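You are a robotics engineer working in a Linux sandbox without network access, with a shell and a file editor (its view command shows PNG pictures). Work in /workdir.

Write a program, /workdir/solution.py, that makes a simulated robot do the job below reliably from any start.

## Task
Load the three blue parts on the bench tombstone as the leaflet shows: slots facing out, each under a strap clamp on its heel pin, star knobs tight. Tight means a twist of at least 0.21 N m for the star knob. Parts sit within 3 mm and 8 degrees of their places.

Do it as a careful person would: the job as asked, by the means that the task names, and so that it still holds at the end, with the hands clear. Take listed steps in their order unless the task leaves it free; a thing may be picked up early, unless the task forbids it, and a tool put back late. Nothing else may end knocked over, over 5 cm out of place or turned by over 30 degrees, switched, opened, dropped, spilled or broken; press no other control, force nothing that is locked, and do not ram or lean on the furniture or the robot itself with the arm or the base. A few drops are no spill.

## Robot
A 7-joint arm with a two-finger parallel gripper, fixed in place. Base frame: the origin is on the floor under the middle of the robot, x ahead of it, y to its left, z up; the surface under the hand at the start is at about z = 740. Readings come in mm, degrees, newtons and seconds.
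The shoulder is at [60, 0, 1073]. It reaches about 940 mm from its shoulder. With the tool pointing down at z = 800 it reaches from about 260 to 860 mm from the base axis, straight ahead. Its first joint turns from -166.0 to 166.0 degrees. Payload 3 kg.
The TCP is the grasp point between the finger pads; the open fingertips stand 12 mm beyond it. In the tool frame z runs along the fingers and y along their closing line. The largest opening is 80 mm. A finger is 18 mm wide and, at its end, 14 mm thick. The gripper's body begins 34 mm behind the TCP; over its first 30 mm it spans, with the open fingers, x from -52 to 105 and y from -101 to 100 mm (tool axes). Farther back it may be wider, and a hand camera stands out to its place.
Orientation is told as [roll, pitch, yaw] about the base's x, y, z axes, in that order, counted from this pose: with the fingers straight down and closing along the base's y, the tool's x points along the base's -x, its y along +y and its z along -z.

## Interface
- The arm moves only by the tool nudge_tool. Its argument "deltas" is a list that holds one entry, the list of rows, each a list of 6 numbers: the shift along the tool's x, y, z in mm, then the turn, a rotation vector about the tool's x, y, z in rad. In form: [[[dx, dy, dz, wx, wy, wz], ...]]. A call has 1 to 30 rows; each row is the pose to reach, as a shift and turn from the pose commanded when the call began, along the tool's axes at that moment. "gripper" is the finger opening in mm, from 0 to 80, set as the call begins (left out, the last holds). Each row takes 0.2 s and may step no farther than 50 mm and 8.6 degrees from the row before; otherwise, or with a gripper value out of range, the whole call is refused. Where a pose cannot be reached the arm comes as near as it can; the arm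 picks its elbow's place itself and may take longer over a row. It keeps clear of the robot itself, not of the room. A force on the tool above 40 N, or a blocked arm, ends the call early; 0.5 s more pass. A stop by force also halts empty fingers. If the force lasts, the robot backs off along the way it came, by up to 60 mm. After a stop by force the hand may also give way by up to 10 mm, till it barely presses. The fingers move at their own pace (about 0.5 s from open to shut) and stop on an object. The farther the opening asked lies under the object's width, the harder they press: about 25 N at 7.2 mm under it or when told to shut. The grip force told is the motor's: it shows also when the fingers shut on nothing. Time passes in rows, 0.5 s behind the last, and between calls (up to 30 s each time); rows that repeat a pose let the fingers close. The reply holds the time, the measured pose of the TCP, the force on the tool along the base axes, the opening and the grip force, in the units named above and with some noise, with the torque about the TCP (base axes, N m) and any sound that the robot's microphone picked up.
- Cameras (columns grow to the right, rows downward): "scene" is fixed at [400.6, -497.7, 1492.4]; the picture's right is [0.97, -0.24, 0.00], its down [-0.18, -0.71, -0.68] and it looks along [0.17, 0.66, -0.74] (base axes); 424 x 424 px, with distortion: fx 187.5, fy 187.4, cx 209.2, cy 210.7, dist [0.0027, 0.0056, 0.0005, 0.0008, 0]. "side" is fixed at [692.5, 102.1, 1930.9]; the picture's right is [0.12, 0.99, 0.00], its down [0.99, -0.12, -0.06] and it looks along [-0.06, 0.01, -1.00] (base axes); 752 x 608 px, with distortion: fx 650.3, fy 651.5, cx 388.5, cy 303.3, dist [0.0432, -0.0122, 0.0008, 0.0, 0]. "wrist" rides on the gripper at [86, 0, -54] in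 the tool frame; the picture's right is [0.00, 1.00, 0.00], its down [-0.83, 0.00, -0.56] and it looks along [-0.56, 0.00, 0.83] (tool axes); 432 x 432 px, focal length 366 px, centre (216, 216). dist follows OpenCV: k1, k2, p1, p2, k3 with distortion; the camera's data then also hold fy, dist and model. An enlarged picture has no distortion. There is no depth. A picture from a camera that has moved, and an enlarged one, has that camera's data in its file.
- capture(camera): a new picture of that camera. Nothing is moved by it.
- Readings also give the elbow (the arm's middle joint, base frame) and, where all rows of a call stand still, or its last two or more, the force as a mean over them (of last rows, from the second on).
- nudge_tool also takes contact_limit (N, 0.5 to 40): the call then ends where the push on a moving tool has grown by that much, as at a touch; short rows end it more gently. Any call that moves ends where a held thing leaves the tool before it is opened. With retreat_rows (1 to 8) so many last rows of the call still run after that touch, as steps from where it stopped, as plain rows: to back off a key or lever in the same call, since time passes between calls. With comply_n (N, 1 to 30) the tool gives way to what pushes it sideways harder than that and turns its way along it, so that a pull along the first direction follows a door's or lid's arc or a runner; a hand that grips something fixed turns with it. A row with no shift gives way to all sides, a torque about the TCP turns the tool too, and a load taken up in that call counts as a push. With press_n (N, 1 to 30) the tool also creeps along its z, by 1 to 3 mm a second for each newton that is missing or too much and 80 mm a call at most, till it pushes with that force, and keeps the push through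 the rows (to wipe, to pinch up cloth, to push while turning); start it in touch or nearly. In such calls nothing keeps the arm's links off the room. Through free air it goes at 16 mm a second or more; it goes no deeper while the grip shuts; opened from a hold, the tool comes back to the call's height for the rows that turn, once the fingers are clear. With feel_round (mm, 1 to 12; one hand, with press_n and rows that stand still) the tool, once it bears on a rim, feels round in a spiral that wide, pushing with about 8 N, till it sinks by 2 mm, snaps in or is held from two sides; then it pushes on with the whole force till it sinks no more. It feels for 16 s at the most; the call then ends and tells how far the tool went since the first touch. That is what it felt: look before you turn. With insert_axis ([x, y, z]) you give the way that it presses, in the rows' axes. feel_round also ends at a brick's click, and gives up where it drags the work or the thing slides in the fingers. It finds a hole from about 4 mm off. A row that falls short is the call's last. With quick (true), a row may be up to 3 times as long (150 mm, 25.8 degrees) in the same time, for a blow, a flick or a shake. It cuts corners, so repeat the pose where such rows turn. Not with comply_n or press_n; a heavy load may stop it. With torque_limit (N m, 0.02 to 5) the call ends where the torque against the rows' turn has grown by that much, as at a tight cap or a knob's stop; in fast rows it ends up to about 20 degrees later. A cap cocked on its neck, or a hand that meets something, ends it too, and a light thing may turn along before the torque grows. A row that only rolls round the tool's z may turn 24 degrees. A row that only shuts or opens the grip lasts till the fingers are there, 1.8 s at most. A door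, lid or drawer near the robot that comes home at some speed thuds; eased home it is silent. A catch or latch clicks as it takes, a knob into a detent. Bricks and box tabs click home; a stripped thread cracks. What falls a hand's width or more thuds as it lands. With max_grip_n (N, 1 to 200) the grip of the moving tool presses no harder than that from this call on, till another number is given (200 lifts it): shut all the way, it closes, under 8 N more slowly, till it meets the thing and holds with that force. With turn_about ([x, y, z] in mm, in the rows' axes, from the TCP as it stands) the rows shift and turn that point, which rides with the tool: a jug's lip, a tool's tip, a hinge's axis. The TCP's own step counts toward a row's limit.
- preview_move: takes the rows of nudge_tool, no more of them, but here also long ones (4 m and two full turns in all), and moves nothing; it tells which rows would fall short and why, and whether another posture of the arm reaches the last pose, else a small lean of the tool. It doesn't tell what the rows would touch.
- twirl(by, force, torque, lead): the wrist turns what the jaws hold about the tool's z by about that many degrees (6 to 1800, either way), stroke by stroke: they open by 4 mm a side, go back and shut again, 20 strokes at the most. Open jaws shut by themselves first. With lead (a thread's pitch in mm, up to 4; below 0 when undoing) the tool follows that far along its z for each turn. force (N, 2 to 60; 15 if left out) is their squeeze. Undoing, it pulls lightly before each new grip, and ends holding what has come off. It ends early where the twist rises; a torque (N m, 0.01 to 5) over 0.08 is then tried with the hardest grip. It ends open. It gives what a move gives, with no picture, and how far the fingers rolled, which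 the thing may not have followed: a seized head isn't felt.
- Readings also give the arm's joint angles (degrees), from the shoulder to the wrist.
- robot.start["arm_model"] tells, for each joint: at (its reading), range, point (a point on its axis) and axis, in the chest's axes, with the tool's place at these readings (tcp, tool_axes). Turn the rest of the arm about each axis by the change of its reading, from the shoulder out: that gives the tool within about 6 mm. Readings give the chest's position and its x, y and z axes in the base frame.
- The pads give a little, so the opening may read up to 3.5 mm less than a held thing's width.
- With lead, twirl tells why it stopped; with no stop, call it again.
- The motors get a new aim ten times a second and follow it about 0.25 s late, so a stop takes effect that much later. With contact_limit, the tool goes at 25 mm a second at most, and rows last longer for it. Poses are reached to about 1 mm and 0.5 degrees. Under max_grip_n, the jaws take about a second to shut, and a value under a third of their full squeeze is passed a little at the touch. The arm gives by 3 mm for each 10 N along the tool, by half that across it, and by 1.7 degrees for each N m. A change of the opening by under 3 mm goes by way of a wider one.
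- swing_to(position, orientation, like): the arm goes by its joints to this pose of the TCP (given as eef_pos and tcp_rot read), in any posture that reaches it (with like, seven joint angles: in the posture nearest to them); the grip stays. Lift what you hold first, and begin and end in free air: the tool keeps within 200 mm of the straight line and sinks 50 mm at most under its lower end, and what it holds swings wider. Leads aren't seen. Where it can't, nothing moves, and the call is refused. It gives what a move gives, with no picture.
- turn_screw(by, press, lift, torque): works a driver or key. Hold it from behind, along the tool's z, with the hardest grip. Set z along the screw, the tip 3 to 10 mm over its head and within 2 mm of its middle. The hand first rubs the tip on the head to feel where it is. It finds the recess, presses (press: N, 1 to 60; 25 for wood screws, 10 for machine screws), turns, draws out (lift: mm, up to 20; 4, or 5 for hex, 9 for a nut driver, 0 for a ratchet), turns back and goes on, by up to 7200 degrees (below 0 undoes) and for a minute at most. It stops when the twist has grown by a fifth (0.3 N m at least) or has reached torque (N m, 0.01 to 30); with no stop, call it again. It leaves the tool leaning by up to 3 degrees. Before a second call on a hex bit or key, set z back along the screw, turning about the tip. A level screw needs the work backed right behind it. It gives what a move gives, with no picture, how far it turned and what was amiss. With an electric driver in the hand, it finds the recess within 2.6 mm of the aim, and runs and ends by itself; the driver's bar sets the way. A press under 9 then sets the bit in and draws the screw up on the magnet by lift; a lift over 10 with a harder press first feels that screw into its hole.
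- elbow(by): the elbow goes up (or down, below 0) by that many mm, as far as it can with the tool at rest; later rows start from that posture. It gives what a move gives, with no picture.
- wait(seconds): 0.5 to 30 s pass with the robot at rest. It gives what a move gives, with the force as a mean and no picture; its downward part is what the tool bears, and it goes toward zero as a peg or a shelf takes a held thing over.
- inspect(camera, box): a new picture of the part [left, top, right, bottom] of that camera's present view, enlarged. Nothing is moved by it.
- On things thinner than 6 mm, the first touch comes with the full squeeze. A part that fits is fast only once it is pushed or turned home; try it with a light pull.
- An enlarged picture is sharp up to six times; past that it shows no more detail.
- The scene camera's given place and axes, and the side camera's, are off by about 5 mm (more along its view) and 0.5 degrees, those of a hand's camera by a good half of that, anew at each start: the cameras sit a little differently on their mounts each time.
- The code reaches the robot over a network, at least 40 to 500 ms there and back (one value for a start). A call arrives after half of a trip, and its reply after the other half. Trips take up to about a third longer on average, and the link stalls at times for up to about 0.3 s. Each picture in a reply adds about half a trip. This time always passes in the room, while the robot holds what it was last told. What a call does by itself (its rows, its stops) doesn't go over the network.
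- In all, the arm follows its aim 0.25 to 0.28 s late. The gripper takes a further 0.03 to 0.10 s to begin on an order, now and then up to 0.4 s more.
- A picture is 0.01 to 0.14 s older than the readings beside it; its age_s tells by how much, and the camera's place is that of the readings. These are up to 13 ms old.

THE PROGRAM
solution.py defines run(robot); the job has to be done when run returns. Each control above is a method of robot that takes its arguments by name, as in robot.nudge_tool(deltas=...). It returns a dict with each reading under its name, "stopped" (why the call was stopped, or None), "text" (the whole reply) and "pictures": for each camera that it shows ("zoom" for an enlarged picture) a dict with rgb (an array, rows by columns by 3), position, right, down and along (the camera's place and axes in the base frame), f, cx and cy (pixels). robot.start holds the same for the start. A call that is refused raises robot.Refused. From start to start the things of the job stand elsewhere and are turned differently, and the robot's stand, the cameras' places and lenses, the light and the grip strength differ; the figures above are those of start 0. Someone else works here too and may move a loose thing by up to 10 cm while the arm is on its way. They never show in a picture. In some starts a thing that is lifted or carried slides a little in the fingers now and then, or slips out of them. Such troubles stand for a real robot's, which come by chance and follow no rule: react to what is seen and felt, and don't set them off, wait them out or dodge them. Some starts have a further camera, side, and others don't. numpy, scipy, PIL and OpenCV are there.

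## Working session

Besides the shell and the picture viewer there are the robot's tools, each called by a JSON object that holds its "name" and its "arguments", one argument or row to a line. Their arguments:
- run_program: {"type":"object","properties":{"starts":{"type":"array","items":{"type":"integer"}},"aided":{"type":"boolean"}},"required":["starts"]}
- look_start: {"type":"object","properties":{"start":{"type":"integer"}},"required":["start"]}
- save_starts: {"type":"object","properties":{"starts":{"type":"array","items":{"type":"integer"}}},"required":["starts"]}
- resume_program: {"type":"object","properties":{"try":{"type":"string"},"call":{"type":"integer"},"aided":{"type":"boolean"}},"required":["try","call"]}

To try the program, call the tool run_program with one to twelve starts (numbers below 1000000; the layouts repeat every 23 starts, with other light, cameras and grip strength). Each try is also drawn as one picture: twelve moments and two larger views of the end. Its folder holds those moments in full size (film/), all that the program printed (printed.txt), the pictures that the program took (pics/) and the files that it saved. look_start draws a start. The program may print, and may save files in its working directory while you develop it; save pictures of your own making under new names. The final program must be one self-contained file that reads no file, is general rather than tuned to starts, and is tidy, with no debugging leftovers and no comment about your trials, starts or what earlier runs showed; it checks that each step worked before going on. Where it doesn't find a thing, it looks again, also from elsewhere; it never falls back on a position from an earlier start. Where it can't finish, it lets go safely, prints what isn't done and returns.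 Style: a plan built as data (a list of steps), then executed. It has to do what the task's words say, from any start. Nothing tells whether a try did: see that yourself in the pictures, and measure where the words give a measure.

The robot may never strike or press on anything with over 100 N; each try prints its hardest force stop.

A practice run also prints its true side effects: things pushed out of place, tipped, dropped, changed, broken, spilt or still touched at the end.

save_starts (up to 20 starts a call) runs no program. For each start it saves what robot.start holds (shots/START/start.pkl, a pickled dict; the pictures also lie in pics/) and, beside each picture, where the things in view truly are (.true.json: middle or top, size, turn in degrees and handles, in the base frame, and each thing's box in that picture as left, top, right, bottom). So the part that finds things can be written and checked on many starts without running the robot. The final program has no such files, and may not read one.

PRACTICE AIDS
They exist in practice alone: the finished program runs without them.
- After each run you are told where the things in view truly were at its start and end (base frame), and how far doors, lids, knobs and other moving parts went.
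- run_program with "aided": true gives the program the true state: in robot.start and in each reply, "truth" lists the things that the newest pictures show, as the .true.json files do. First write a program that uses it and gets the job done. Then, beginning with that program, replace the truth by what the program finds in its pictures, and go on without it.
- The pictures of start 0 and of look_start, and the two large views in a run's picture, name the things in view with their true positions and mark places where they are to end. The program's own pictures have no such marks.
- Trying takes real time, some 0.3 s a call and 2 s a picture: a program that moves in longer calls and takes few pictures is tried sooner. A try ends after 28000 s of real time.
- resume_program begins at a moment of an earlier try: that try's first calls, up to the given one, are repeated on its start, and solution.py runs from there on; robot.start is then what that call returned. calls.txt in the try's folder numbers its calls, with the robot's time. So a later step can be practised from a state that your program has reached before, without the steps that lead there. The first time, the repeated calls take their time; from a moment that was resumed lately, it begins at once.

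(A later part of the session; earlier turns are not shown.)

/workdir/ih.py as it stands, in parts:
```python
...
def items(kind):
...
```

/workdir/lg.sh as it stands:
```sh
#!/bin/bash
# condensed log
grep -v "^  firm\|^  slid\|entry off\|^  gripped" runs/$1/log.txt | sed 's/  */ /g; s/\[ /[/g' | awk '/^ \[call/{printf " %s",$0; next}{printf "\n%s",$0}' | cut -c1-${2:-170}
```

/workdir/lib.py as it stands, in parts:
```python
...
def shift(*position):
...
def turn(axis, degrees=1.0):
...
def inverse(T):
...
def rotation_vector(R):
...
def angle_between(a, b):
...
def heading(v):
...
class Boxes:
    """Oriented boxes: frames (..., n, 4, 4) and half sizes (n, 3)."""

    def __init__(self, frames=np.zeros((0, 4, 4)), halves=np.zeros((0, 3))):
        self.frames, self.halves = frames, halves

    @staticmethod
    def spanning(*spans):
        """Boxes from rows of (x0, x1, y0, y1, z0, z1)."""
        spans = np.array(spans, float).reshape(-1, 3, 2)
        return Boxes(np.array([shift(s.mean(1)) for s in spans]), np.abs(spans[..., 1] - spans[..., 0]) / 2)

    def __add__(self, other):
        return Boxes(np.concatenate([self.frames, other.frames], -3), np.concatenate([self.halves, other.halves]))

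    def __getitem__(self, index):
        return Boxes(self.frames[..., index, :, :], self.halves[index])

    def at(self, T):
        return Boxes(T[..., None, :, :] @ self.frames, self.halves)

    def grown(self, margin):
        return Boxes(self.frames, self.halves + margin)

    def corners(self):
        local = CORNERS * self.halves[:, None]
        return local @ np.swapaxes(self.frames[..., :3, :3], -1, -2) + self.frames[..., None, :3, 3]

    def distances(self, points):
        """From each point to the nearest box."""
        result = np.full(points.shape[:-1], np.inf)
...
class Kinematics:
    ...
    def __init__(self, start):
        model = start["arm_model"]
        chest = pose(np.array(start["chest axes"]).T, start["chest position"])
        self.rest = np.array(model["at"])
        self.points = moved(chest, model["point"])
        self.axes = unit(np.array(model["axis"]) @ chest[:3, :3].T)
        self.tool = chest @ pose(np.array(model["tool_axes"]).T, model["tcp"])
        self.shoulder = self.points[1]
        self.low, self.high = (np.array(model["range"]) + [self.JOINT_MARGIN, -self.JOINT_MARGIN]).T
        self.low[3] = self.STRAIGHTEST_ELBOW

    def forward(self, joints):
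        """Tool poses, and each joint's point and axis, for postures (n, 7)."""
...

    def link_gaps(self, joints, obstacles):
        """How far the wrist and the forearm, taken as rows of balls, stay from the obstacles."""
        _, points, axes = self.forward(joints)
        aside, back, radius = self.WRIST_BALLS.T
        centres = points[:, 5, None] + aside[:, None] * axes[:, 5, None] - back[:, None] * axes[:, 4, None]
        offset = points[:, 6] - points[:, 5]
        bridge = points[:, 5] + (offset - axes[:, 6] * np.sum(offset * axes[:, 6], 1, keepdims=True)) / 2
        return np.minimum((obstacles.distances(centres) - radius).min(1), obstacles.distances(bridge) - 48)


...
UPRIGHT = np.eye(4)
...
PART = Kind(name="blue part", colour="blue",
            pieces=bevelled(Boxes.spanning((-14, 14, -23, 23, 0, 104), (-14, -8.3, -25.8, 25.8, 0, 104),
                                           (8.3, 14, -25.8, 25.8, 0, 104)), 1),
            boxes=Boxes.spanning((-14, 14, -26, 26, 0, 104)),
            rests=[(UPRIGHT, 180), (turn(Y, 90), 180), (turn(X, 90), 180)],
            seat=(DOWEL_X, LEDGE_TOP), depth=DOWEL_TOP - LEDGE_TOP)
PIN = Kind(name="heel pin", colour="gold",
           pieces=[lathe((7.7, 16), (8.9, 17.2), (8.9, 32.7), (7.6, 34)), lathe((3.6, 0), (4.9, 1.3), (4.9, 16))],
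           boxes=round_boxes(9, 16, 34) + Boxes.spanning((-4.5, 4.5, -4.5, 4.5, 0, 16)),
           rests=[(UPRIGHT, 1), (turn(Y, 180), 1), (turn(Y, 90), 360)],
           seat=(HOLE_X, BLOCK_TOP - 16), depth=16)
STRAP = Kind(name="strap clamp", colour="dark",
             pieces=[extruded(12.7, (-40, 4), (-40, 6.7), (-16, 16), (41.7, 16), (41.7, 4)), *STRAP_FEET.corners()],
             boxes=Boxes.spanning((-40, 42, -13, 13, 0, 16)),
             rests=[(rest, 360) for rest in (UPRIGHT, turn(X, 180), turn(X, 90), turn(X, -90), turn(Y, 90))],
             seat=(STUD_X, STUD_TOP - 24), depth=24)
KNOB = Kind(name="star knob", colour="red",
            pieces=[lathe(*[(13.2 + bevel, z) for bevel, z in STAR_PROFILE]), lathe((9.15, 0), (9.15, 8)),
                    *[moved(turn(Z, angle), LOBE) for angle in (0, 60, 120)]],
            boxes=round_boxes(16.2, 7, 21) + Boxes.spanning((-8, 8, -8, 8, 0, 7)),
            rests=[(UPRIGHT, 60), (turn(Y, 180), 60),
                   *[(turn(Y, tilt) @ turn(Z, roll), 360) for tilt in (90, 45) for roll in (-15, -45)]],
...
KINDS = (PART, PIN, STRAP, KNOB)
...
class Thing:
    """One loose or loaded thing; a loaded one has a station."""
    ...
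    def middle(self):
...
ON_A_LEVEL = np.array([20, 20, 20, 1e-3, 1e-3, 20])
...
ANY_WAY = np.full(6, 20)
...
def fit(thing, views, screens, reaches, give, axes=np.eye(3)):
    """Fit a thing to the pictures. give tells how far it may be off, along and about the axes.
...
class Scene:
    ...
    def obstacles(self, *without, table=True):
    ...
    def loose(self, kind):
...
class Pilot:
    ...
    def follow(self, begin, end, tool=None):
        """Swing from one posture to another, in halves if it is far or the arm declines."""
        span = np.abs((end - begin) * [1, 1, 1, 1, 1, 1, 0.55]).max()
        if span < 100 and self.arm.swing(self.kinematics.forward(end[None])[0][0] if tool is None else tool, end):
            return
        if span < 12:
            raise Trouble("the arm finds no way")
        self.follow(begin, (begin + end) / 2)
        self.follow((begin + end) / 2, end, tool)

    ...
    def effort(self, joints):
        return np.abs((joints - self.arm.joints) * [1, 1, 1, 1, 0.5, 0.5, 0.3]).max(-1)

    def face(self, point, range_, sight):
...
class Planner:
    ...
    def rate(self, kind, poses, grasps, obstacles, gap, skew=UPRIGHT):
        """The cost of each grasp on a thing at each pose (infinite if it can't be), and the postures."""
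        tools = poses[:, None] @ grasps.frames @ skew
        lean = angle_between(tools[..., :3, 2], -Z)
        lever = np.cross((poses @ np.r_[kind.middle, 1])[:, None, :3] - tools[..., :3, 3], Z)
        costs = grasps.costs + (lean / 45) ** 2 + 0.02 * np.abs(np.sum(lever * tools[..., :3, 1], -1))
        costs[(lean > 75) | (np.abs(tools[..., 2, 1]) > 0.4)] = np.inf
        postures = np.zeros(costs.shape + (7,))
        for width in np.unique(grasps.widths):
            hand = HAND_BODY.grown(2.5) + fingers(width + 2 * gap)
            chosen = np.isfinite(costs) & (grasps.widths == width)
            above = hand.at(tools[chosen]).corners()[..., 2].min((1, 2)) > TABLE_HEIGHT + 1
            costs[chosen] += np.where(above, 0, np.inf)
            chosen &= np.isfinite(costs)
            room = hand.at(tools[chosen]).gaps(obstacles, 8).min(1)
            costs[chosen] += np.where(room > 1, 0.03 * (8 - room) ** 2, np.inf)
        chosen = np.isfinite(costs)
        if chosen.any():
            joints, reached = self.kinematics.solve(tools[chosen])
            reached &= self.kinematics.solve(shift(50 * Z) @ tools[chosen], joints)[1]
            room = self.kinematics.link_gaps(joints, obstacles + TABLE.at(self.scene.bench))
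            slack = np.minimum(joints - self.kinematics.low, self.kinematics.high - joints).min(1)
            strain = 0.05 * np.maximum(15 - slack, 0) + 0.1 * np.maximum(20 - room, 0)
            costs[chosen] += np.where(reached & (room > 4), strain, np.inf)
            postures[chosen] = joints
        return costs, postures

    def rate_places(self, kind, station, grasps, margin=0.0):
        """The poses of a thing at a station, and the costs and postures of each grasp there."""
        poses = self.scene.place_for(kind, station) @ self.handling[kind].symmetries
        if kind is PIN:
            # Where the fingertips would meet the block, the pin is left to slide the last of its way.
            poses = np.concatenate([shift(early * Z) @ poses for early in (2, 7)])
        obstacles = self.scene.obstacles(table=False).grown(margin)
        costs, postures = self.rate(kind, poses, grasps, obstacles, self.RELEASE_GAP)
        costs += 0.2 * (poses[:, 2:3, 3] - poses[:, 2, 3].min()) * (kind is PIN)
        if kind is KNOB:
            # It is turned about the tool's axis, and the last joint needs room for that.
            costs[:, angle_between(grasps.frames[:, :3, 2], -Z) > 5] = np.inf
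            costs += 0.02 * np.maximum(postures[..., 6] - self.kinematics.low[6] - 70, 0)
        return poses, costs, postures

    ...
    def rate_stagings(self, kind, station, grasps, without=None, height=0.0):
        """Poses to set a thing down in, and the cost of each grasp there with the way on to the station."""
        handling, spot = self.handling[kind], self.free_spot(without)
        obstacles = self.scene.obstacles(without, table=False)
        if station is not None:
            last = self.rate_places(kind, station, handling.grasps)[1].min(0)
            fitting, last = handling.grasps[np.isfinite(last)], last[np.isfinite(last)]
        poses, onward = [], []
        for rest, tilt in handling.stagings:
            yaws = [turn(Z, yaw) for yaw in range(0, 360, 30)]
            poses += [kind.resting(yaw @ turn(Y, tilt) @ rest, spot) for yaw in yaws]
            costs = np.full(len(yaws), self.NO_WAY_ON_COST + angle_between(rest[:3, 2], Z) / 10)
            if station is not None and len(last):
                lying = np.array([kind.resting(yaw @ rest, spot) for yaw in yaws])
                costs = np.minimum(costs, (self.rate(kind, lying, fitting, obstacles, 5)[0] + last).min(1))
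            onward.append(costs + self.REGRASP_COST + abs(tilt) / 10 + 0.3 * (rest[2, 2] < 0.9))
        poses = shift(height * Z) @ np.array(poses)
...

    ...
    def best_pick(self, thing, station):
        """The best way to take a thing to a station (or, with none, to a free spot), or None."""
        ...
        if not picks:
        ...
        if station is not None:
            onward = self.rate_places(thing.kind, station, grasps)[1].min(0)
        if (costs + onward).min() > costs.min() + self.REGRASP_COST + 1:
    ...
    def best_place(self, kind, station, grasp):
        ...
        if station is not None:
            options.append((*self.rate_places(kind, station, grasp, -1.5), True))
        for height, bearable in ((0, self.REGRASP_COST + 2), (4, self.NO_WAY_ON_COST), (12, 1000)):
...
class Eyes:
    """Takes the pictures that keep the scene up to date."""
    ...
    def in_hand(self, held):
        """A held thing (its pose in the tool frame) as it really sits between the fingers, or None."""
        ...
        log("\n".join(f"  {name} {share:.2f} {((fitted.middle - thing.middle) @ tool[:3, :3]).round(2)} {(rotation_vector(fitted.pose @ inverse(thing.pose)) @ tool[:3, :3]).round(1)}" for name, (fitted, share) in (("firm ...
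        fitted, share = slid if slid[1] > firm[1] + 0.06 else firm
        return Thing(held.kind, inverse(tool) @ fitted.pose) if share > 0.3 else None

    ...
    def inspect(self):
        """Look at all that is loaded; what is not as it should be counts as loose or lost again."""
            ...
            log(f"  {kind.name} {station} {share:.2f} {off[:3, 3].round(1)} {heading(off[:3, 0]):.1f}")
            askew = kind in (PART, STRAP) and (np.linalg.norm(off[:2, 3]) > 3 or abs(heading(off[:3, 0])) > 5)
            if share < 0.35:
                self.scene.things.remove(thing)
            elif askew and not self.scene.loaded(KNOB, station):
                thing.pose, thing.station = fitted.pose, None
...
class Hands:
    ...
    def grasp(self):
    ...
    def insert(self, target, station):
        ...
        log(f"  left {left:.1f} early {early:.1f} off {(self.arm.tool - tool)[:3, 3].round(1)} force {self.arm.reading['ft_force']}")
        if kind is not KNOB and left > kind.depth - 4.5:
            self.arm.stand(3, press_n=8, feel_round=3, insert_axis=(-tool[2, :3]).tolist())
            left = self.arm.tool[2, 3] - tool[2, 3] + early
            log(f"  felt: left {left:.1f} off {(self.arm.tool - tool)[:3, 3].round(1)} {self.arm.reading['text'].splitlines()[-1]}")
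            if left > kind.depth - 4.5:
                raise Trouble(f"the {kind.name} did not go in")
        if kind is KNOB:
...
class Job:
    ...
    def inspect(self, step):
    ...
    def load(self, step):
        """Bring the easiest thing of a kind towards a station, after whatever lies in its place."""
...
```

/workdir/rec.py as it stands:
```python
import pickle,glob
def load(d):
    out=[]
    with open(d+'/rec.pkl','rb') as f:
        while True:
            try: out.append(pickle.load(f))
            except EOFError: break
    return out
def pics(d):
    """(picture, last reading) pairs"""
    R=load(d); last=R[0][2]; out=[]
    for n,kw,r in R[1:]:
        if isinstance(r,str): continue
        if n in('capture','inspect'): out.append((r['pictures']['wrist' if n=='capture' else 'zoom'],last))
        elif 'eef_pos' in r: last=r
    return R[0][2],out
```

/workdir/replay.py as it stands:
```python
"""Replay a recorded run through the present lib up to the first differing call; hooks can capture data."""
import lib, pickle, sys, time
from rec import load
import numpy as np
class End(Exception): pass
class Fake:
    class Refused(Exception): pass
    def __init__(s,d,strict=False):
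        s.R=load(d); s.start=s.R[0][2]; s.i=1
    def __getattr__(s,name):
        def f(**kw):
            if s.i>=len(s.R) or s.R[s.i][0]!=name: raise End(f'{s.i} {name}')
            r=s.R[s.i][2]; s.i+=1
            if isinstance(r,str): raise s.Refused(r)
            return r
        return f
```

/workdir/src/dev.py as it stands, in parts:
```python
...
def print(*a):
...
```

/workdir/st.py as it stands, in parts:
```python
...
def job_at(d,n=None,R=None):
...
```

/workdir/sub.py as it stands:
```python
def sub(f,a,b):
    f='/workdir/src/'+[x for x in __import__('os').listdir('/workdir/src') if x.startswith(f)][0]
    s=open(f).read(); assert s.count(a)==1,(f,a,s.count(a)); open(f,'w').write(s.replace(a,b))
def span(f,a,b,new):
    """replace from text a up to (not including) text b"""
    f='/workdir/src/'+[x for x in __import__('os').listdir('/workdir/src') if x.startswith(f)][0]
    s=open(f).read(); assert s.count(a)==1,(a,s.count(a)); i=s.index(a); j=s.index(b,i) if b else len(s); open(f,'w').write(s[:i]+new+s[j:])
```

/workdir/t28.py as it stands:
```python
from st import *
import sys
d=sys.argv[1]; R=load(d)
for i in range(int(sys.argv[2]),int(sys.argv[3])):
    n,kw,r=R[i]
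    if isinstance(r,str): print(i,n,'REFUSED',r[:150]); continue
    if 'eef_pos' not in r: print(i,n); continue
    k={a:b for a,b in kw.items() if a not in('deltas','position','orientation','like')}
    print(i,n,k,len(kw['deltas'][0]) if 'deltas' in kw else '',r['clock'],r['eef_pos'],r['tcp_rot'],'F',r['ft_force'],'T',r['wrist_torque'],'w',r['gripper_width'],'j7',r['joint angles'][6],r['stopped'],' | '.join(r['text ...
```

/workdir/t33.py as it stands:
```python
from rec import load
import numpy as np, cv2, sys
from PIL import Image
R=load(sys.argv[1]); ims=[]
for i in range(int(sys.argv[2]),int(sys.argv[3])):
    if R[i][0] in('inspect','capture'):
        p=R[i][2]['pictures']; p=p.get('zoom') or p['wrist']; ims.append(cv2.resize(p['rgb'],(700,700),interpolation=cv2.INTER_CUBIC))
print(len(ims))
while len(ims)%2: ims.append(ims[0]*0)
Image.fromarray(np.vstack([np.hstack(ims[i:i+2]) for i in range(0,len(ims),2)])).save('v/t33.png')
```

View /workdir/v/a.png

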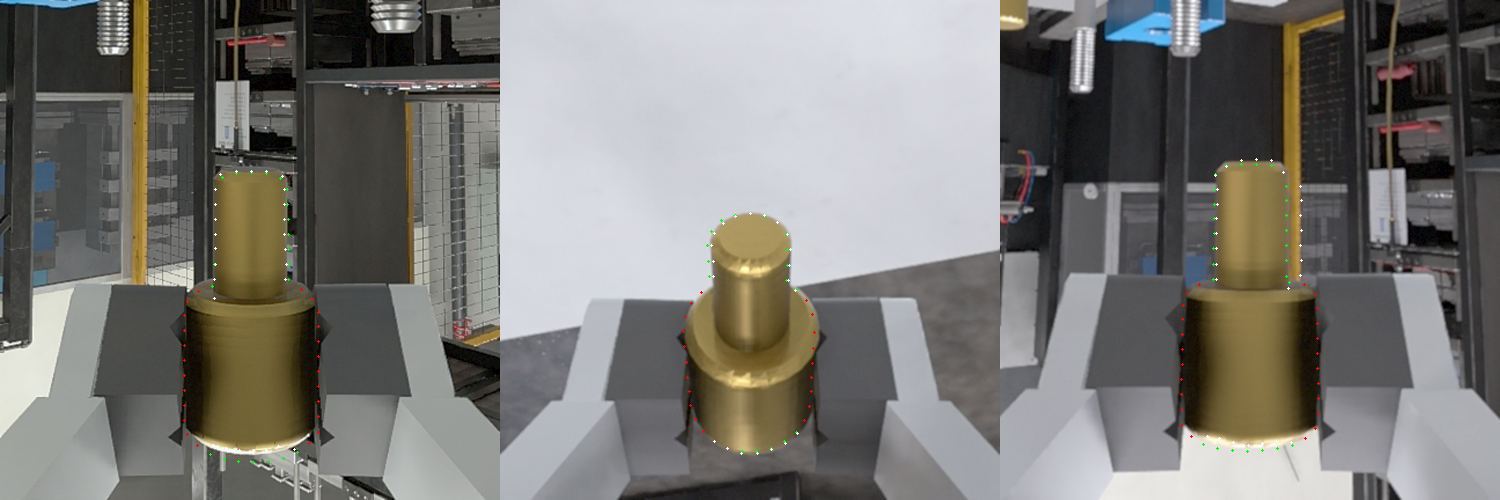

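```bash
cd /workdir && export OMP_NUM_THREADS=1 OPENBLAS_NUM_THREADS=1 && cat > t47.py <<'E'
from ih import *
import lib, copy
class Cam:
    def take(s,*a): return s.v
class A: pass
for kind in KINDS:
  seen=set()
  for i,(v,th,sc,r) in enumerate(items(kind)):
    if (r['d'],r['n']) in seen: continue
    seen.add((r['d'],r['n']))
    e=Eyes.__new__(Eyes); e.scene=sc; e.camera=Cam(); e.camera.v=v; e.pilot=A(); e.pilot.arm=A(); e.pilot.arm.tool=r['tool']
    L=[]; lib.log=L.append
    e.in_hand(Thing(kind,r['first']))
    t=L[0].split()
    if t[0]=='firm' and float(t[t.index('slid')+1])>float(t[1])+0.03: print(kind.name,i,r['d'][5:],' '.join(t[:2]+t[t.index('slid'):]))
E
python3 t47.py; python3 t28.py runs/027_start46 43 52 | cut -c1-210;  python3 t28.py runs/027_start46 84 90 | cut -c1-210; python3 t28.py runs/027_start91 170 200 | cut -c1-250; ./lg.sh 027_start91 150 | sed -n '46,62p'
```

```text
blue part 31 027_start67 firm 0.82 slid 0.86 [-0.7 0.06 0.35] [0.1 0.3 0. ]
blue part 33 027_start67 firm 0.18 slid 0.91 [ 2.79 -0.1 -1.44] [-0. -0.8 -0.2]
heel pin 5 027_start49 firm 0.68 slid 0.94 [-1.15 -0.08 2.13] [ 0. -5.8 -0.1]
heel pin 12 027_start58 firm 0.75 slid 0.85 [-1.59 0.15 1.06] [-0. -2. 0.2]
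heel pin 13 027_start58 firm 0.82 slid 0.91 [-1.1 0.05 1.41] [-0. -6. 0.]
heel pin 17 027_start59 firm 0.85 slid 0.97 [-0.1 -0.14 1.13] [ 0. 0.2 -0.3]
heel pin 22 027_start64 firm 0.94 slid 0.98 [-0.45 0.22 0.47] [-0.1 0.2 0. ]
heel pin 25 027_start67 firm 0.77 slid 0.82 [ 0.06 -0.22 0.79] [ 0.1 -0. 0. ]
heel pin 38 027_start91 firm 0.78 slid 0.89 [-1.71 0.12 1.43] [-0. 0.9 0.1]
heel pin 62 026_start7 firm 0.88 slid 0.97 [ 0.3 -0.06 1.03] [ 0. -1.8 -0. ]
strap clamp 4 027_start46 firm 0.16 slid 0.91 [ 3.11 -0.01 2.27] [0. 3.6 0.1]
strap clamp 8 027_start49 firm 0.45 slid 0.76 [0.53 0.11 3.55] [0.1 2.1 0.3]
strap clamp 10 027_start49 firm 0.00 slid 0.74 [ 0.85 -0.01 5.07] [ 0. 0.5 -0.1]
strap clamp 12 027_start50 firm 0.89 slid 0.93 [ 0.42 0.07 -0.36] [0. 1.7 0.4]
strap clamp 42 027_start77 firm 0.86 slid 0.93 [ 0.2 0.07 -0.59] [0. 0.6 0.3]
strap clamp 45 027_start77 firm 0.89 slid 0.93 [ 0.44 0.1 -0.11] [0.2 0.7 0.4]
strap clamp 51 027_start79 firm 0.35 slid 0.92 [0.21 0.04 0.88] [-0. -3.9 0.1]
strap clamp 61 026_start14 firm 0.94 slid 0.98 [0.5 0.1 0.63] [0.1 1.7 0.3]
strap clamp 65 026_start15 firm 0.89 slid 0.97 [1.2 0.02 0.91] [0. 1.3 0.1]
strap clamp 66 026_start17 firm 0.87 slid 0.91 [ 0.34 -0.05 0.11] [-0. 1.4 -0.2]
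strap clamp 70 026_start19 firm 0.79 slid 0.88 [-0.03 -0. 2.25] [-0. 2.5 -0. ]
strap clamp 77 026_start22 firm 0.72 slid 0.76 [-0.81 -0.02 0.96] [-0. -0.2 0.3]
star knob 3 027_start46 firm 0.62 slid 0.70 [-0.94 -0.02 1.14] [ 0. -0.8 -0. ]
star knob 6 027_start46 firm 0.60 slid 0.65 [ 0.17 -0.08 0.05] [ 0. -1. -0.]
star knob 11 027_start50 firm 0.60 slid 0.84 [ 1.32 -0.05 -2.04] [ 0. -1. 0.1]
star knob 14 027_start50 firm 0.22 slid 0.31 [ 1.22 -0.02 -1.32] [-0. 21.3 -0.3]
star knob 16 027_start50 firm 0.80 slid 0.93 [ 1.99 0.13 -0.93] [-0.1 -0.1 0. ]
star knob 25 027_start62 firm 0.92 slid 0.96 [ 0.14 0.06 -0.17] [-0. -1.2 -0. ]
star knob 26 027_start62 firm 0.91 slid 0.95 [ 0.12 0.08 -0.11] [ 0. -0.7 0. ]
star knob 34 027_start77 firm 0.91 slid 0.95 [ 0.71 0.02 -0.47] [ 0.1 -0.9 -0.1]
star knob 37 027_start77 firm 0.91 slid 0.97 [ 0.19 -0.01 -0.72] [ 0. -1.1 0. ]
star knob 39 027_start79 firm 0.92 slid 0.96 [ 0.28 0.1 -0.67] [ 0. -0.5 -0. ]
star knob 46 027_start91 firm 0.00 slid 0.92 [1.82 0.04 2.8 ] [-0. 1.2 0.1]
star knob 55 026_start14 firm 0.88 slid 0.96 [ 0.29 0.03 -1.24] [ 0. 1.5 -0.1]
star knob 58 026_start15 firm 0.90 slid 0.95 [ 0.71 0.17 -0.48] [-0.1 -0.9 -0. ]
star knob 59 026_start17 firm 0.93 slid 0.97 [ 0.68 -0.03 -0.68] [ 0. -0.7 -0.1]
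star knob 64 026_start19 firm 0.00 slid 0.58 [-0.07 -0.06 5.28] [-0.1 3. -0. ]
star knob 70 026_start20 firm 0.65 slid 0.74 [ 0.26 0.02 -0.96] [-0. -0.3 0.1]
star knob 72 026_start22 firm 0.93 slid 0.97 [ 0.06 -0.1 -0.26] [-0. -1. 0.1]
star knob 75 026_start7 firm 0.93 slid 0.97 [-0.02 0.09 -0.25] [-0. -0.7 0. ]
43 nudge_tool {'contact_limit': 5.0} 16 97.5 [658.3, 397.8, 838.0] [-0.3, 7.4, -5.1] F [0.0, 0.7, -0.1] T [0.03, 0.01, -0.02] w 62.1 j7 34.8 None 
44 nudge_tool {'gripper': 0.0} 3 99.1 [658.3, 397.7, 838.0] [-0.2, 7.4, -5.1] F [0.2, -0.3, 0.2] T [-0.01, 0.02, -0.02] w 51.9 j7 34.8 None chest axes: [[1.0, 0.0, 0.0], [0.0, 1.0, 0.0], [0.0, 0.0, 1.0]]
45 nudge_tool {} 9 101.8 [658.1, 396.9, 958.0] [-0.2, 7.4, -5.1] F [-1.0, -0.9, -0.6] T [0.01, -0.02, 0.0] w 51.9 j7 35.8 None 
46 swing_to {}  103.3 [658.1, 396.6, 1076.2] [-0.2, 7.4, -5.1] F [0.2, 0.1, -1.1] T [0.01, 0.01, 0.01] w 51.9 j7 36.9 None 
47 swing_to {}  106.6 [681.0, 250.9, 1062.4] [-0.2, -1.4, 86.4] F [0.6, -0.1, -0.5] T [-0.04, 0.04, 0.02] w 51.9 j7 -64.9 None 
48 swing_to {}  110.0 [634.8, 109.9, 1034.7] [0.0, 7.5, 179.6] F [1.5, -0.4, -1.4] T [0.0, 0.0, 0.01] w 51.9 j7 -167.0 None 
49 capture
50 nudge_tool {} 1 111.3 [630.0, 109.6, 1034.2] [0.2, 6.9, -179.9] F [-0.6, 0.1, -0.3] T [0.01, 0.01, 0.03] w 51.9 j7 -167.4 None 
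51 nudge_tool {'contact_limit': 5.0} 13 117.0 [630.1, 110.4, 916.9] [0.2, 6.8, -179.9] F [-0.1, -0.1, 0.3] T [0.02, -0.01, -0.01] w 0.0 j7 -165.8 stopped in row 13: the held thing left the tool; the commanded p
84 nudge_tool {} 9 180.1 [610.6, 483.2, 955.5] [0.1, 7.4, -175.3] F [0.9, -0.5, -1.5] T [0.01, -0.02, -0.02] w 51.6 j7 -139.1 None 
85 swing_to {}  181.5 [610.5, 483.1, 1075.4] [0.1, 7.4, -175.4] F [-0.2, -0.5, -1.3] T [-0.03, 0.02, 0.0] w 51.6 j7 -140.0 None 
86 swing_to {}  184.4 [634.8, 111.1, 1034.4] [-0.1, 7.3, 179.9] F [0.0, -0.2, -0.6] T [0.0, 0.0, -0.02] w 51.6 j7 -168.0 None 
87 capture
88 nudge_tool {} 1 186.6 [630.0, 109.4, 1034.0] [-0.1, 7.3, 179.9] F [0.0, 0.1, -0.5] T [0.01, 0.0, 0.02] w 51.6 j7 -168.0 None 
89 nudge_tool {'contact_limit': 5.0} 13 191.3 [629.7, 109.8, 941.8] [0.0, 7.4, 179.9] F [-0.4, 0.4, -0.7] T [0.04, 0.01, -0.03] w 0.0 j7 -166.5 stopped in row 11: the held thing left the tool; the commanded pos
170 nudge_tool {} 9 404.9 [519.0, 454.4, 887.2] [0.3, 37.4, 89.1] F [-0.4, 0.3, -1.5] T [0.04, -0.01, 0.01] w 51.9 j7 -31.3 None 
171 swing_to {}  407.1 [519.2, 454.4, 1008.4] [0.2, 37.4, 89.0] F [0.1, 0.4, -0.6] T [0.03, 0.0, -0.04] w 51.9 j7 -35.7 None 
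172 swing_to REFUSED it found no way there; nothing moved
173 swing_to {}  410.1 [420.0, 459.1, 828.4] [-43.7, 6.7, 48.3] F [-0.2, -0.4, -0.6] T [0.02, -0.01, -0.02] w 51.9 j7 24.1 None 
174 swing_to REFUSED it found no way there; nothing moved
175 swing_to {}  412.4 [405.2, 430.1, 862.2] [-40.0, -26.5, 36.2] F [-0.6, 0.1, -0.2] T [0.03, 0.03, 0.01] w 51.9 j7 52.6 None 
176 swing_to REFUSED it found no way there; nothing moved
177 swing_to {}  414.2 [394.3, 416.3, 900.9] [-26.9, -42.8, 24.1] F [0.4, 0.4, -1.0] T [0.01, -0.02, 0.02] w 51.9 j7 66.7 None 
178 swing_to REFUSED it found no way there; nothing moved
179 swing_to {}  415.9 [386.2, 407.9, 923.7] [-15.8, -48.8, 14.3] F [0.7, 0.8, -1.4] T [-0.02, -0.01, 0.01] w 51.9 j7 72.1 None 
180 swing_to REFUSED it found no way there; nothing moved
181 nudge_tool {} 2 417.6 [386.3, 408.0, 923.6] [-15.9, -48.8, 14.3] F [-0.9, 0.3, -0.9] T [-0.01, 0.02, 0.01] w 51.9 j7 72.1 None chest axes: [[1.0, 0.0, 0.0], [0.0, 1.0, 0.0], [0.0, 0.0, 1.0]]
182 nudge_tool {} 2 418.9 [387.7, 407.3, 953.5] [-15.9, -48.8, 14.4] F [0.1, -0.7, -0.3] T [0.0, -0.01, 0.02] w 51.9 j7 71.8 None 
183 swing_to REFUSED it found no way there; nothing moved
184 nudge_tool {} 2 421.3 [387.8, 407.4, 953.3] [-15.9, -48.8, 14.3] F [0.0, -0.5, -1.3] T [0.03, -0.02, 0.02] w 51.9 j7 71.8 None chest axes: [[1.0, 0.0, 0.0], [0.0, 1.0, 0.0], [0.0, 0.0, 1.0]]
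185 nudge_tool {} 1 422.4 [387.8, 407.4, 953.3] [-15.9, -48.8, 14.3] F [0.2, -0.6, -1.3] T [-0.02, -0.03, 0.02] w 51.9 j7 71.8 None chest axes: [[1.0, 0.0, 0.0], [0.0, 1.0, 0.0], [0.0, 0.0, 1.0]]
186 swing_to REFUSED it found no way there; nothing moved
187 nudge_tool {} 2 424.9 [387.8, 407.4, 953.3] [-15.9, -48.8, 14.3] F [-0.7, 0.3, -0.7] T [-0.03, 0.0, 0.02] w 51.9 j7 71.8 None chest axes: [[1.0, 0.0, 0.0], [0.0, 1.0, 0.0], [0.0, 0.0, 1.0]]
188 nudge_tool {} 1 426.1 [387.8, 407.4, 953.3] [-15.9, -48.8, 14.3] F [0.4, 0.2, 0.0] T [0.02, 0.01, -0.03] w 51.9 j7 71.8 None chest axes: [[1.0, 0.0, 0.0], [0.0, 1.0, 0.0], [0.0, 0.0, 1.0]]
189 swing_to REFUSED it found no way there; nothing moved
190 nudge_tool {} 2 428.0 [387.8, 407.4, 953.3] [-15.9, -48.8, 14.3] F [-0.7, 0.4, -2.4] T [-0.01, 0.02, 0.02] w 51.9 j7 71.8 None chest axes: [[1.0, 0.0, 0.0], [0.0, 1.0, 0.0], [0.0, 0.0, 1.0]]
191 nudge_tool {} 1 429.1 [387.8, 407.4, 953.3] [-15.9, -48.8, 14.3] F [-0.4, -1.0, -0.4] T [0.0, -0.03, 0.01] w 51.9 j7 71.8 None chest axes: [[1.0, 0.0, 0.0], [0.0, 1.0, 0.0], [0.0, 0.0, 1.0]]
192 swing_to REFUSED it found no way there; nothing moved
193 nudge_tool {} 2 430.9 [387.8, 407.4, 953.3] [-15.9, -48.8, 14.3] F [-0.7, 0.0, -1.3] T [0.0, 0.02, 0.02] w 51.9 j7 71.8 None chest axes: [[1.0, 0.0, 0.0], [0.0, 1.0, 0.0], [0.0, 0.0, 1.0]]
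194 nudge_tool {} 1 432.1 [387.8, 407.4, 953.3] [-15.9, -48.8, 14.3] F [-0.1, 0.4, -1.6] T [0.01, 0.02, 0.01] w 51.9 j7 71.8 None chest axes: [[1.0, 0.0, 0.0], [0.0, 1.0, 0.0], [0.0, 0.0, 1.0]]
195 swing_to REFUSED it found no way there; nothing moved
196 nudge_tool {} 2 433.9 [387.8, 407.4, 953.3] [-15.9, -48.8, 14.3] F [-0.4, -0.3, -1.4] T [-0.01, 0.02, 0.02] w 51.9 j7 71.8 None chest axes: [[1.0, 0.0, 0.0], [0.0, 1.0, 0.0], [0.0, 0.0, 1.0]]
197 nudge_tool {} 1 435.1 [387.8, 407.4, 953.3] [-15.9, -48.8, 14.3] F [-0.3, -0.2, -1.2] T [0.02, 0.02, -0.01] w 51.9 j7 71.8 None chest axes: [[1.0, 0.0, 0.0], [0.0, 1.0, 0.0], [0.0, 0.0, 1.0]]
198 nudge_tool {'contact_limit': 5.0} 30 442.1 [387.0, 408.7, 834.3] [-15.9, -48.8, 14.4] F [-0.1, -0.2, -1.1] T [0.01, 0.0, 0.0] w 51.9 j7 80.3 None 
199 nudge_tool {'contact_limit': 5.0} 24 444.1 [386.5, 410.0, 821.0] [-15.7, -48.8, 14.2] F [0.8, -0.1, 0.9] T [0.08, -0.05, 0.01] w 51.9 j7 81.3 stopped in row 5: the force on the tool changed by as much as was asked; the commanded pose now lies on 
load blue part at the left station (429 s)  [call 192]
load blue part at the left station (432 s)  [call 194]
!! load blue part at the left station: the arm finds no way
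load blue part at the left station (432 s)  [call 195]
load blue part at the left station (435 s)  [call 197]
load blue part at the left station (449 s)  [call 202]
 blue part at [384.9 408.1 791.6] cost 0.6 lean 7 grasp [0. 0. 18.]
 confirm 0.88 [-0.6 0.1 0. ] -0.4
 left 5.3 early 0.0 off [-0.3 0.2 5.3] force [-0.3, 0.4, -0.9]
load blue part at the right station (500 s)  [call 226]
 blue part at [606.4 418.5 754. ] cost 7.0 lean 22 grasp [3.7 0. 53.5]
 confirm 0.90 [0.2 0.1 -0. ] -0.0
 staging at [380. 400. 740.]
load blue part at the right station (559 s)  [call 251]
 blue part at [377.6 393.6 792. ] cost 0.9 lean 7 grasp [0. 0. 9.]
 confirm 0.94 [0.1 -0.2 0. ] -0.0
 left -0.1 early 0.0 off [-0.1 0.2 -0.1] force [-0.5, -0.6, 1.2]
```

```bash
cd /workdir && export OMP_NUM_THREADS=1 OPENBLAS_NUM_THREADS=1 && cat > t48.py <<'E'
from st import *
import glob
np.set_printoptions(linewidth=200,suppress=True,precision=0)
R=load('runs/027_start91'); print(R[0][2]['arm_model']['range'])
for i in list(range(171,181))+[183]:
    n,kw,r=R[i]
    print(i,np.array(kw['position']),np.array(kw['orientation']),np.array(kw['like']),r if isinstance(r,str) else np.array(r['joint angles']))
# all refusals in other runs
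for d in sorted(glob.glob('runs/02[67]_start*/')):
    R=load(d); last=None; out=[]
    for i,(n,kw,r) in enumerate(R):
        if isinstance(r,str): out.append((i,last,np.array(kw.get('like',[0])),r[:30]))
        elif 'joint angles' in r: last=np.array(r['joint angles'])
    print(d,len(out),[(o[0],int(np.abs(o[1]-o[2]).max()),int(o[2][5])) for o in out][:8])
E
python3 t48.py
```

```text
[[-164.0, 164.0], [-99.0, 99.0], [-164.0, 164.0], [6.0, 174.0], [-164.0, 164.0], [-33.0, 179.0], [-209.0, 119.0]]
171 [ 519.  454. 1008.] [ 0. 37. 89.] [ 51.  42.   1.  65. -23. 103. -36.] [ 51.  42.   2.  65. -23. 104. -36.]
172 [377. 400. 947.] [  0. -52.   0.] [149.  50. -84. 150.  -6.   5.  81.] it found no way there; nothing moved
173 [420. 459. 828.] [-44.   7.  48.] [100.  46. -42. 108. -14.  54.  23.] [ 99.  45. -40. 108. -16.  54.  24.]
174 [377. 400. 947.] [  0. -52.   0.] [149.  50. -84. 150.  -6.   5.  81.] it found no way there; nothing moved
175 [406. 430. 862.] [-40. -27.  36.] [124.  48. -63. 129. -10.  30.  52.] [124.  48. -63. 129. -11.  30.  53.]
176 [377. 400. 947.] [  0. -52.   0.] [149.  50. -84. 150.  -6.   5.  81.] it found no way there; nothing moved
177 [395. 416. 901.] [-27. -43.  24.] [137.  49. -74. 140.  -8.  18.  67.] [137.  49. -74. 140.  -8.  18.  67.]
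178 [377. 400. 947.] [  0. -52.   0.] [149.  50. -84. 150.  -6.   5.  81.] it found no way there; nothing moved
179 [387. 408. 923.] [-15. -49.  14.] [143.  50. -79. 145.  -7.  11.  74.] [143.  50. -79. 145.  -5.  11.  72.]
180 [377. 400. 947.] [  0. -52.   0.] [149.  50. -84. 150.  -6.   5.  81.] it found no way there; nothing moved
183 [377. 400. 947.] [  0. -52.   0.] [149.  50. -84. 150.  -6.   5.  81.] it found no way there; nothing moved
runs/026_start1/ 1 [(98, 110, 47)]
runs/026_start14/ 0 []
runs/026_start15/ 0 []
runs/026_start17/ 0 []
runs/026_start19/ 0 []
runs/026_start20/ 0 []
runs/026_start22/ 2 [(217, 78, 57), (218, 39, 17)]
runs/026_start7/ 0 []
runs/027_start46/ 0 []
runs/027_start49/ 0 []
runs/027_start50/ 0 []
runs/027_start58/ 0 []
runs/027_start59/ 0 []
runs/027_start62/ 0 []
runs/027_start64/ 0 []
runs/027_start67/ 0 []
runs/027_start71/ 0 []
runs/027_start77/ 0 []
runs/027_start79/ 0 []
runs/027_start91/ 12 [(172, 117, 5), (174, 57, 5), (176, 28, 5), (178, 14, 5), (180, 9, 5), (183, 9, 5), (186, 9, 5), (189, 9, 5)]
```

```bash
cd /workdir && export OMP_NUM_THREADS=1 OPENBLAS_NUM_THREADS=1 && python3 - <<'E'
from sub import *
sub('s2','''        self.low[3] = self.STRAIGHTEST_ELBOW
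''','''        self.low[3] = self.STRAIGHTEST_ELBOW
        self.declined = []
''')
sub('s2','''    def link_gaps(self''','''    def refusals(self, joints):
        """For each posture, how often the arm has declined one like it."""
        return sum(np.abs(joints - posture).max(-1) < 35 for posture in self.declined)

    def strain(self, joints):
        """A cost for postures that are near a joint's limit, tightly folded, or like declined ones."""
        slack = np.minimum(joints - self.low, self.high - joints).min(1)
        folded = np.maximum(joints[:, 3] - joints[:, 5] - 105, 0)
        return 0.05 * np.maximum(15 - slack, 0) + 0.05 * folded + 3 * self.refusals(joints)

    def link_gaps(self''')
sub('s5','''        if span < 12:
''','''        if span < 12:
            self.kinematics.declined.append(end)
''')
sub('s5','''        return np.abs((joints - self.arm.joints) * [1, 1, 1, 1, 0.5, 0.5, 0.3]).max(-1)
''','''        way = np.abs((joints - self.arm.joints) * [1, 1, 1, 1, 0.5, 0.5, 0.3]).max(-1)
        return way + 300 * self.kinematics.refusals(joints)
''')
sub('s6','''            slack = np.minimum(joints - self.kinematics.low, self.kinematics.high - joints).min(1)
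            strain = 0.05 * np.maximum(15 - slack, 0) + 0.1 * np.maximum(20 - room, 0)
''','''            strain = self.kinematics.strain(joints) + 0.1 * np.maximum(20 - room, 0)
''')
sub('s8','''        if kind is not KNOB and left > kind.depth - 4.5:
''','''        bearable = max(7, early + 3)
        if kind is not KNOB and left > bearable:
''')
sub('s8','''            if left > kind.depth - 4.5:
''','''            if left > bearable:
''')
sub('s7','''        fitted, share = slid if slid[1] > firm[1] + 0.06 else firm
''','''        fitted, share = slid if slid[1] > firm[1] + (0.3 if thing.kind is PIN else 0.1) else firm
''')
E
python3 build.py; cat > t49.py <<'E'
from st import *
import glob
np.set_printoptions(linewidth=200,suppress=True,precision=0)
J=[]
for d in sorted(glob.glob('runs/02[67]_start*/')):
    R=load(d)
    J+=[r['joint angles'] for n,kw,r in R if not isinstance(r,str) and 'joint angles' in r]
J=np.array(J); f=J[:,3]-J[:,5]
print(np.percentile(f,[50,90,99,99.9,100]),np.percentile(J[:,5],[0,.1,1,10]))
print(J[np.argsort(-f)[[0,20,40,60,80,120]]])
E
python3 t49.py; python3 t33.py runs/027_start64 274 284
```

```text
[ 62. 104. 143. 156. 168.] [-22. -13.   5.  29.]
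[[  -7.   32.   15.  149.  -15.  -19.  -20.]
 [ -90.   41.   42.  143.    6.  -12.  -66.]
 [ -12.   22.    1.  154.   -1.    5. -106.]
 [-110.   25.   64.  148.    5.    2.  -57.]
 [ -27.   19.   -1.  152.    2.    9. -126.]
 [  -5.   20.   -1.  149.    2.   11.   21.]]
4
```

View /workdir/v/t33.png

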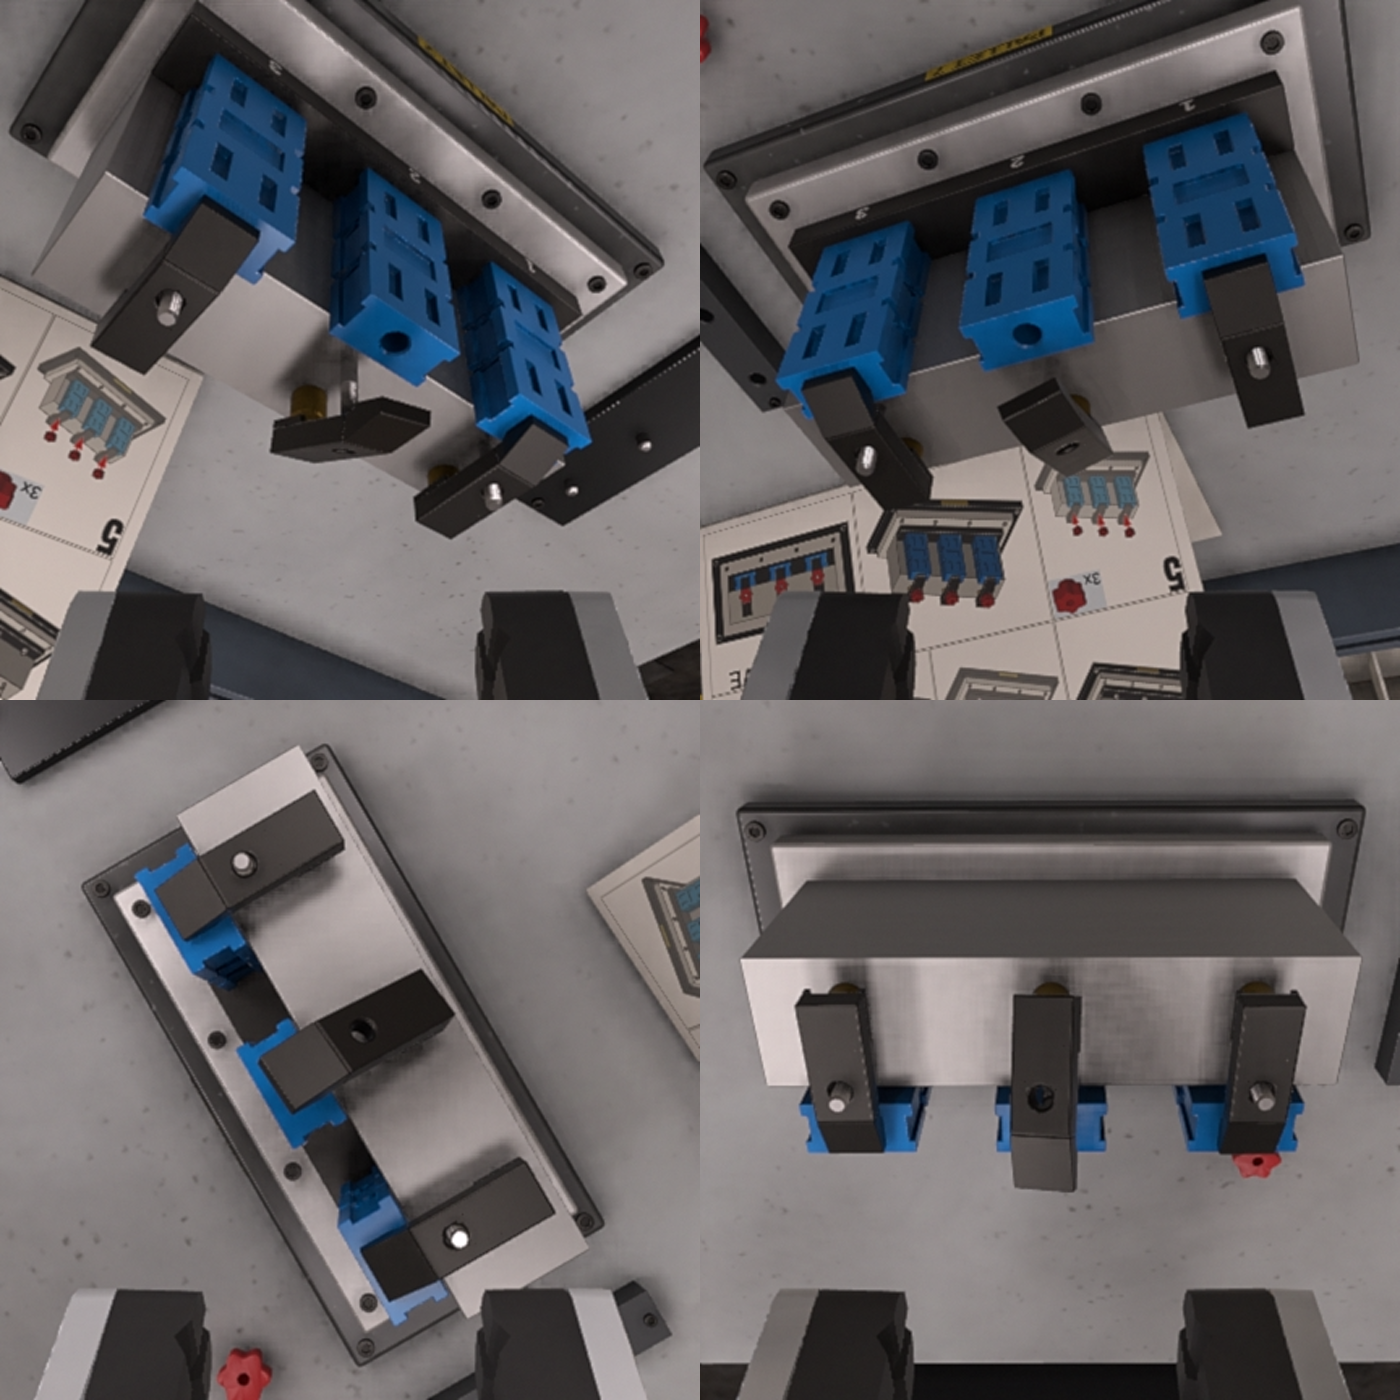

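```bash
cd /workdir && export OMP_NUM_THREADS=1 OPENBLAS_NUM_THREADS=1 && python3 - <<'E'
from sub import *
sub('s2','near a joint\'s limit, tightly folded, or like','near a joint\'s limit, twisted in the upper arm, or like')
sub('s2','''        folded = np.maximum(joints[:, 3] - joints[:, 5] - 105, 0)
        return 0.05 * np.maximum(15 - slack, 0) + 0.05 * folded + 3''','''        twist = np.maximum(np.abs(joints[:, 2]) - 45, 0)
        return 0.05 * np.maximum(15 - slack, 0) + 0.03 * twist + 3''')
span('s7','''    @staticmethod
    def refit''',None,'''    @staticmethod
    def refit(thing, views, screens):
        """Fit a loaded thing, which may have turned on its stud, hang askew on it or have gone down its thread."""
        changes = [(UPRIGHT, ON_A_LEVEL)]
        if thing.kind is STRAP:
            hanging = [shift(0, 0, 17) @ turn(Y, tilt) for tilt in (0, 12, -12, 24, -24)]
            changes += [(change, ANY_WAY) for change in hanging]
            changes += [(turn(Z, yaw), ON_A_LEVEL) for yaw in range(12, 360, 12)]
        if thing.kind is KNOB:
            changes += [(shift(0, 0, z) @ turn(Z, yaw), ON_A_LEVEL) for z in (0, -4, -8) for yaw in (0, 20, 40)]
        best = (thing, -1.0)
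        for change, give in changes:
            if best[1] < 0.55:
                guess = Thing(thing.kind, thing.pose @ change)
                best = max(best, fit(guess, views, screens, (4, 4, 3, 2, 1.5), give), key=lambda result: result[1])
        return best
''')
sub('s7','''            askew = kind in (PART, STRAP) and (np.linalg.norm(off[:2, 3]) > 3 or abs(heading(off[:3, 0])) > 5)
            if share < 0.35:
                self.scene.things.remove(thing)
            elif askew and not''','''            askew = np.linalg.norm(off[:2, 3]) > 3 or off[2, 3] > 4 or np.linalg.norm(rotation_vector(off)) > 5
            if share < 0.35:
                self.scene.things.remove(thing)
            elif askew and kind in (PART, STRAP) and not''')
E
python3 build.py; cat > t50.py <<'E'
from st import *
import replay,lib
d=sys.argv[1]; n=int(sys.argv[2]); R=load(d); j=job_at(d,n,R)
f=replay.Fake.__new__(replay.Fake); f.R=R; f.start=R[0][2]; f.i=n+1; j.arm.robot=f
lib.log=print
j.eyes.inspect()
for t in j.scene.loose(STRAP):
    print(t.middle.round(1),rotation_vector(inverse(j.scene.bench)@t.pose).round(1))
    p=j.planner.best_pick(t,0.0); print(p and (p.cost,p.grasp.frames[0][:3,3],angle_between(p.tool[:3,2],-Z)))
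E
python3 t50.py runs/027_start64 274
```

```text
  blue part 0.0 0.78 [-0.2  0.2 -1.9] 0.1
  blue part 90.0 0.78 [ 0.1  0.3 -1.8] 0.1
  blue part -90.0 0.78 [-0.2 -0.4 -1.7] 0.0
  strap clamp 0.0 0.87 [ 1.4  0.6 18.4] -2.0
  strap clamp 90.0 0.76 [ 0.6  1.  -1.1] 0.0
  strap clamp -90.0 0.79 [-0.4 -0.6 -0.7] -0.1
[621.9  62.5 927.2] [-14.6  28.    1.8]
(np.float64(24.190719880839197), array([ 1.15157975,  0.        , 14.4443916 ]), np.float64(25.110770053239793))
```

```bash
cd /workdir && export OMP_NUM_THREADS=1 OPENBLAS_NUM_THREADS=1 && python3 - <<'E'
from sub import *
sub('s6','def rate_places(self, kind, station, grasps, margin=0.0):','def rate_places(self, kind, station, grasps, without=None, margin=0.0):')
sub('s6','obstacles = self.scene.obstacles(table=False).grown(margin)','obstacles = self.scene.obstacles(without, table=False).grown(margin)')
sub('s6','self.rate_places(kind, station, handling.grasps)[1]','self.rate_places(kind, station, handling.grasps, without)[1]')
sub('s6','self.rate_places(thing.kind, station, grasps)[1]','self.rate_places(thing.kind, station, grasps, thing)[1]')
sub('s6','self.rate_places(kind, station, grasp, -1.5)','self.rate_places(kind, station, grasp, margin=-1.5)')
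E
python3 build.py; python3 t50.py runs/027_start64 274 | tail -2; RESUME="runs/027_start64 274" python3 build.py dev
```

```text
[621.9  62.5 927.2] [-14.6  28.    1.8]
(np.float64(0.33742027659688), array([2., 0., 8.]), np.float64(19.288261510069024))
```

{"name": "resume_program", "arguments": {
  "try": "027_start64",
  "call": 274
}}

```text
start 64: the program ran to its end; ended at 1675 s after 324 calls; force stops 0; side effects: none; picture: runs/028_start64/film.png
truly, at the start (base frame, mm): blue part middle [656.0, 274.0, 792.0], turned -152.0 degrees; heel pin middle [722.0, -123.0, 757.0], turned -52.0 degrees; strap clamp middle [682.0, -241.0, 748.0], turned -7.0 degrees; blue part middle [756.0, 295.0, 792.0], turned 12.0 degrees; heel pin middle [431.0, 128.0, 757.0], turned -6.0 degrees; strap clamp middle [385.0, -86.0, 748.0], turned -15.0 degrees; blue part middle [675.0, 450.0, 792.0], turned -9.0 degrees; heel pin middle [536.0, -227.0, 757.0], turned -9.0 degrees; strap clamp middle [688.0, -466.0, 748.0], turned 90.0 degrees; star knob middle [560.0, -346.0, 750.0], turned -21.0 degrees; star knob middle [456.0, -83.0, 750.0], turned -31.0 degrees; star knob middle [636.0, -403.0, 750.0], turned 122.0 degrees
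truly, at the end (base frame, mm): blue part middle [585.0, 60.0, 850.0], turned -90.0 degrees; heel pin middle [646.0, -30.0, 889.0], turned -45.0 degrees; strap clamp middle [618.0, 151.0, 910.0], turned -90.0 degrees; blue part middle [586.0, 150.0, 850.0], turned -90.0 degrees; heel pin middle [646.0, 150.0, 889.0], turned 23.0 degrees; strap clamp middle [616.0, -31.0, 910.0], turned -90.0 degrees; blue part middle [586.0, -30.0, 850.0], turned -90.0 degrees; heel pin middle [646.0, 60.0, 889.0], turned -149.0 degrees; strap clamp middle [616.0, 60.0, 910.0], turned -90.0 degrees; star knob middle [616.0, 60.0, 928.0], turned -158.0 degrees; star knob middle [616.0, -30.0, 928.0], turned 84.0 degrees; star knob middle [616.0, 150.0, 928.0], turned -98.0 degrees
inspect strap clamp: something is not in its place
load strap clamp at the middle station: something is in the way
load strap clamp at the middle station: the strap clamp is gone from its place
The tombstone is loaded and the knobs are tight.
```

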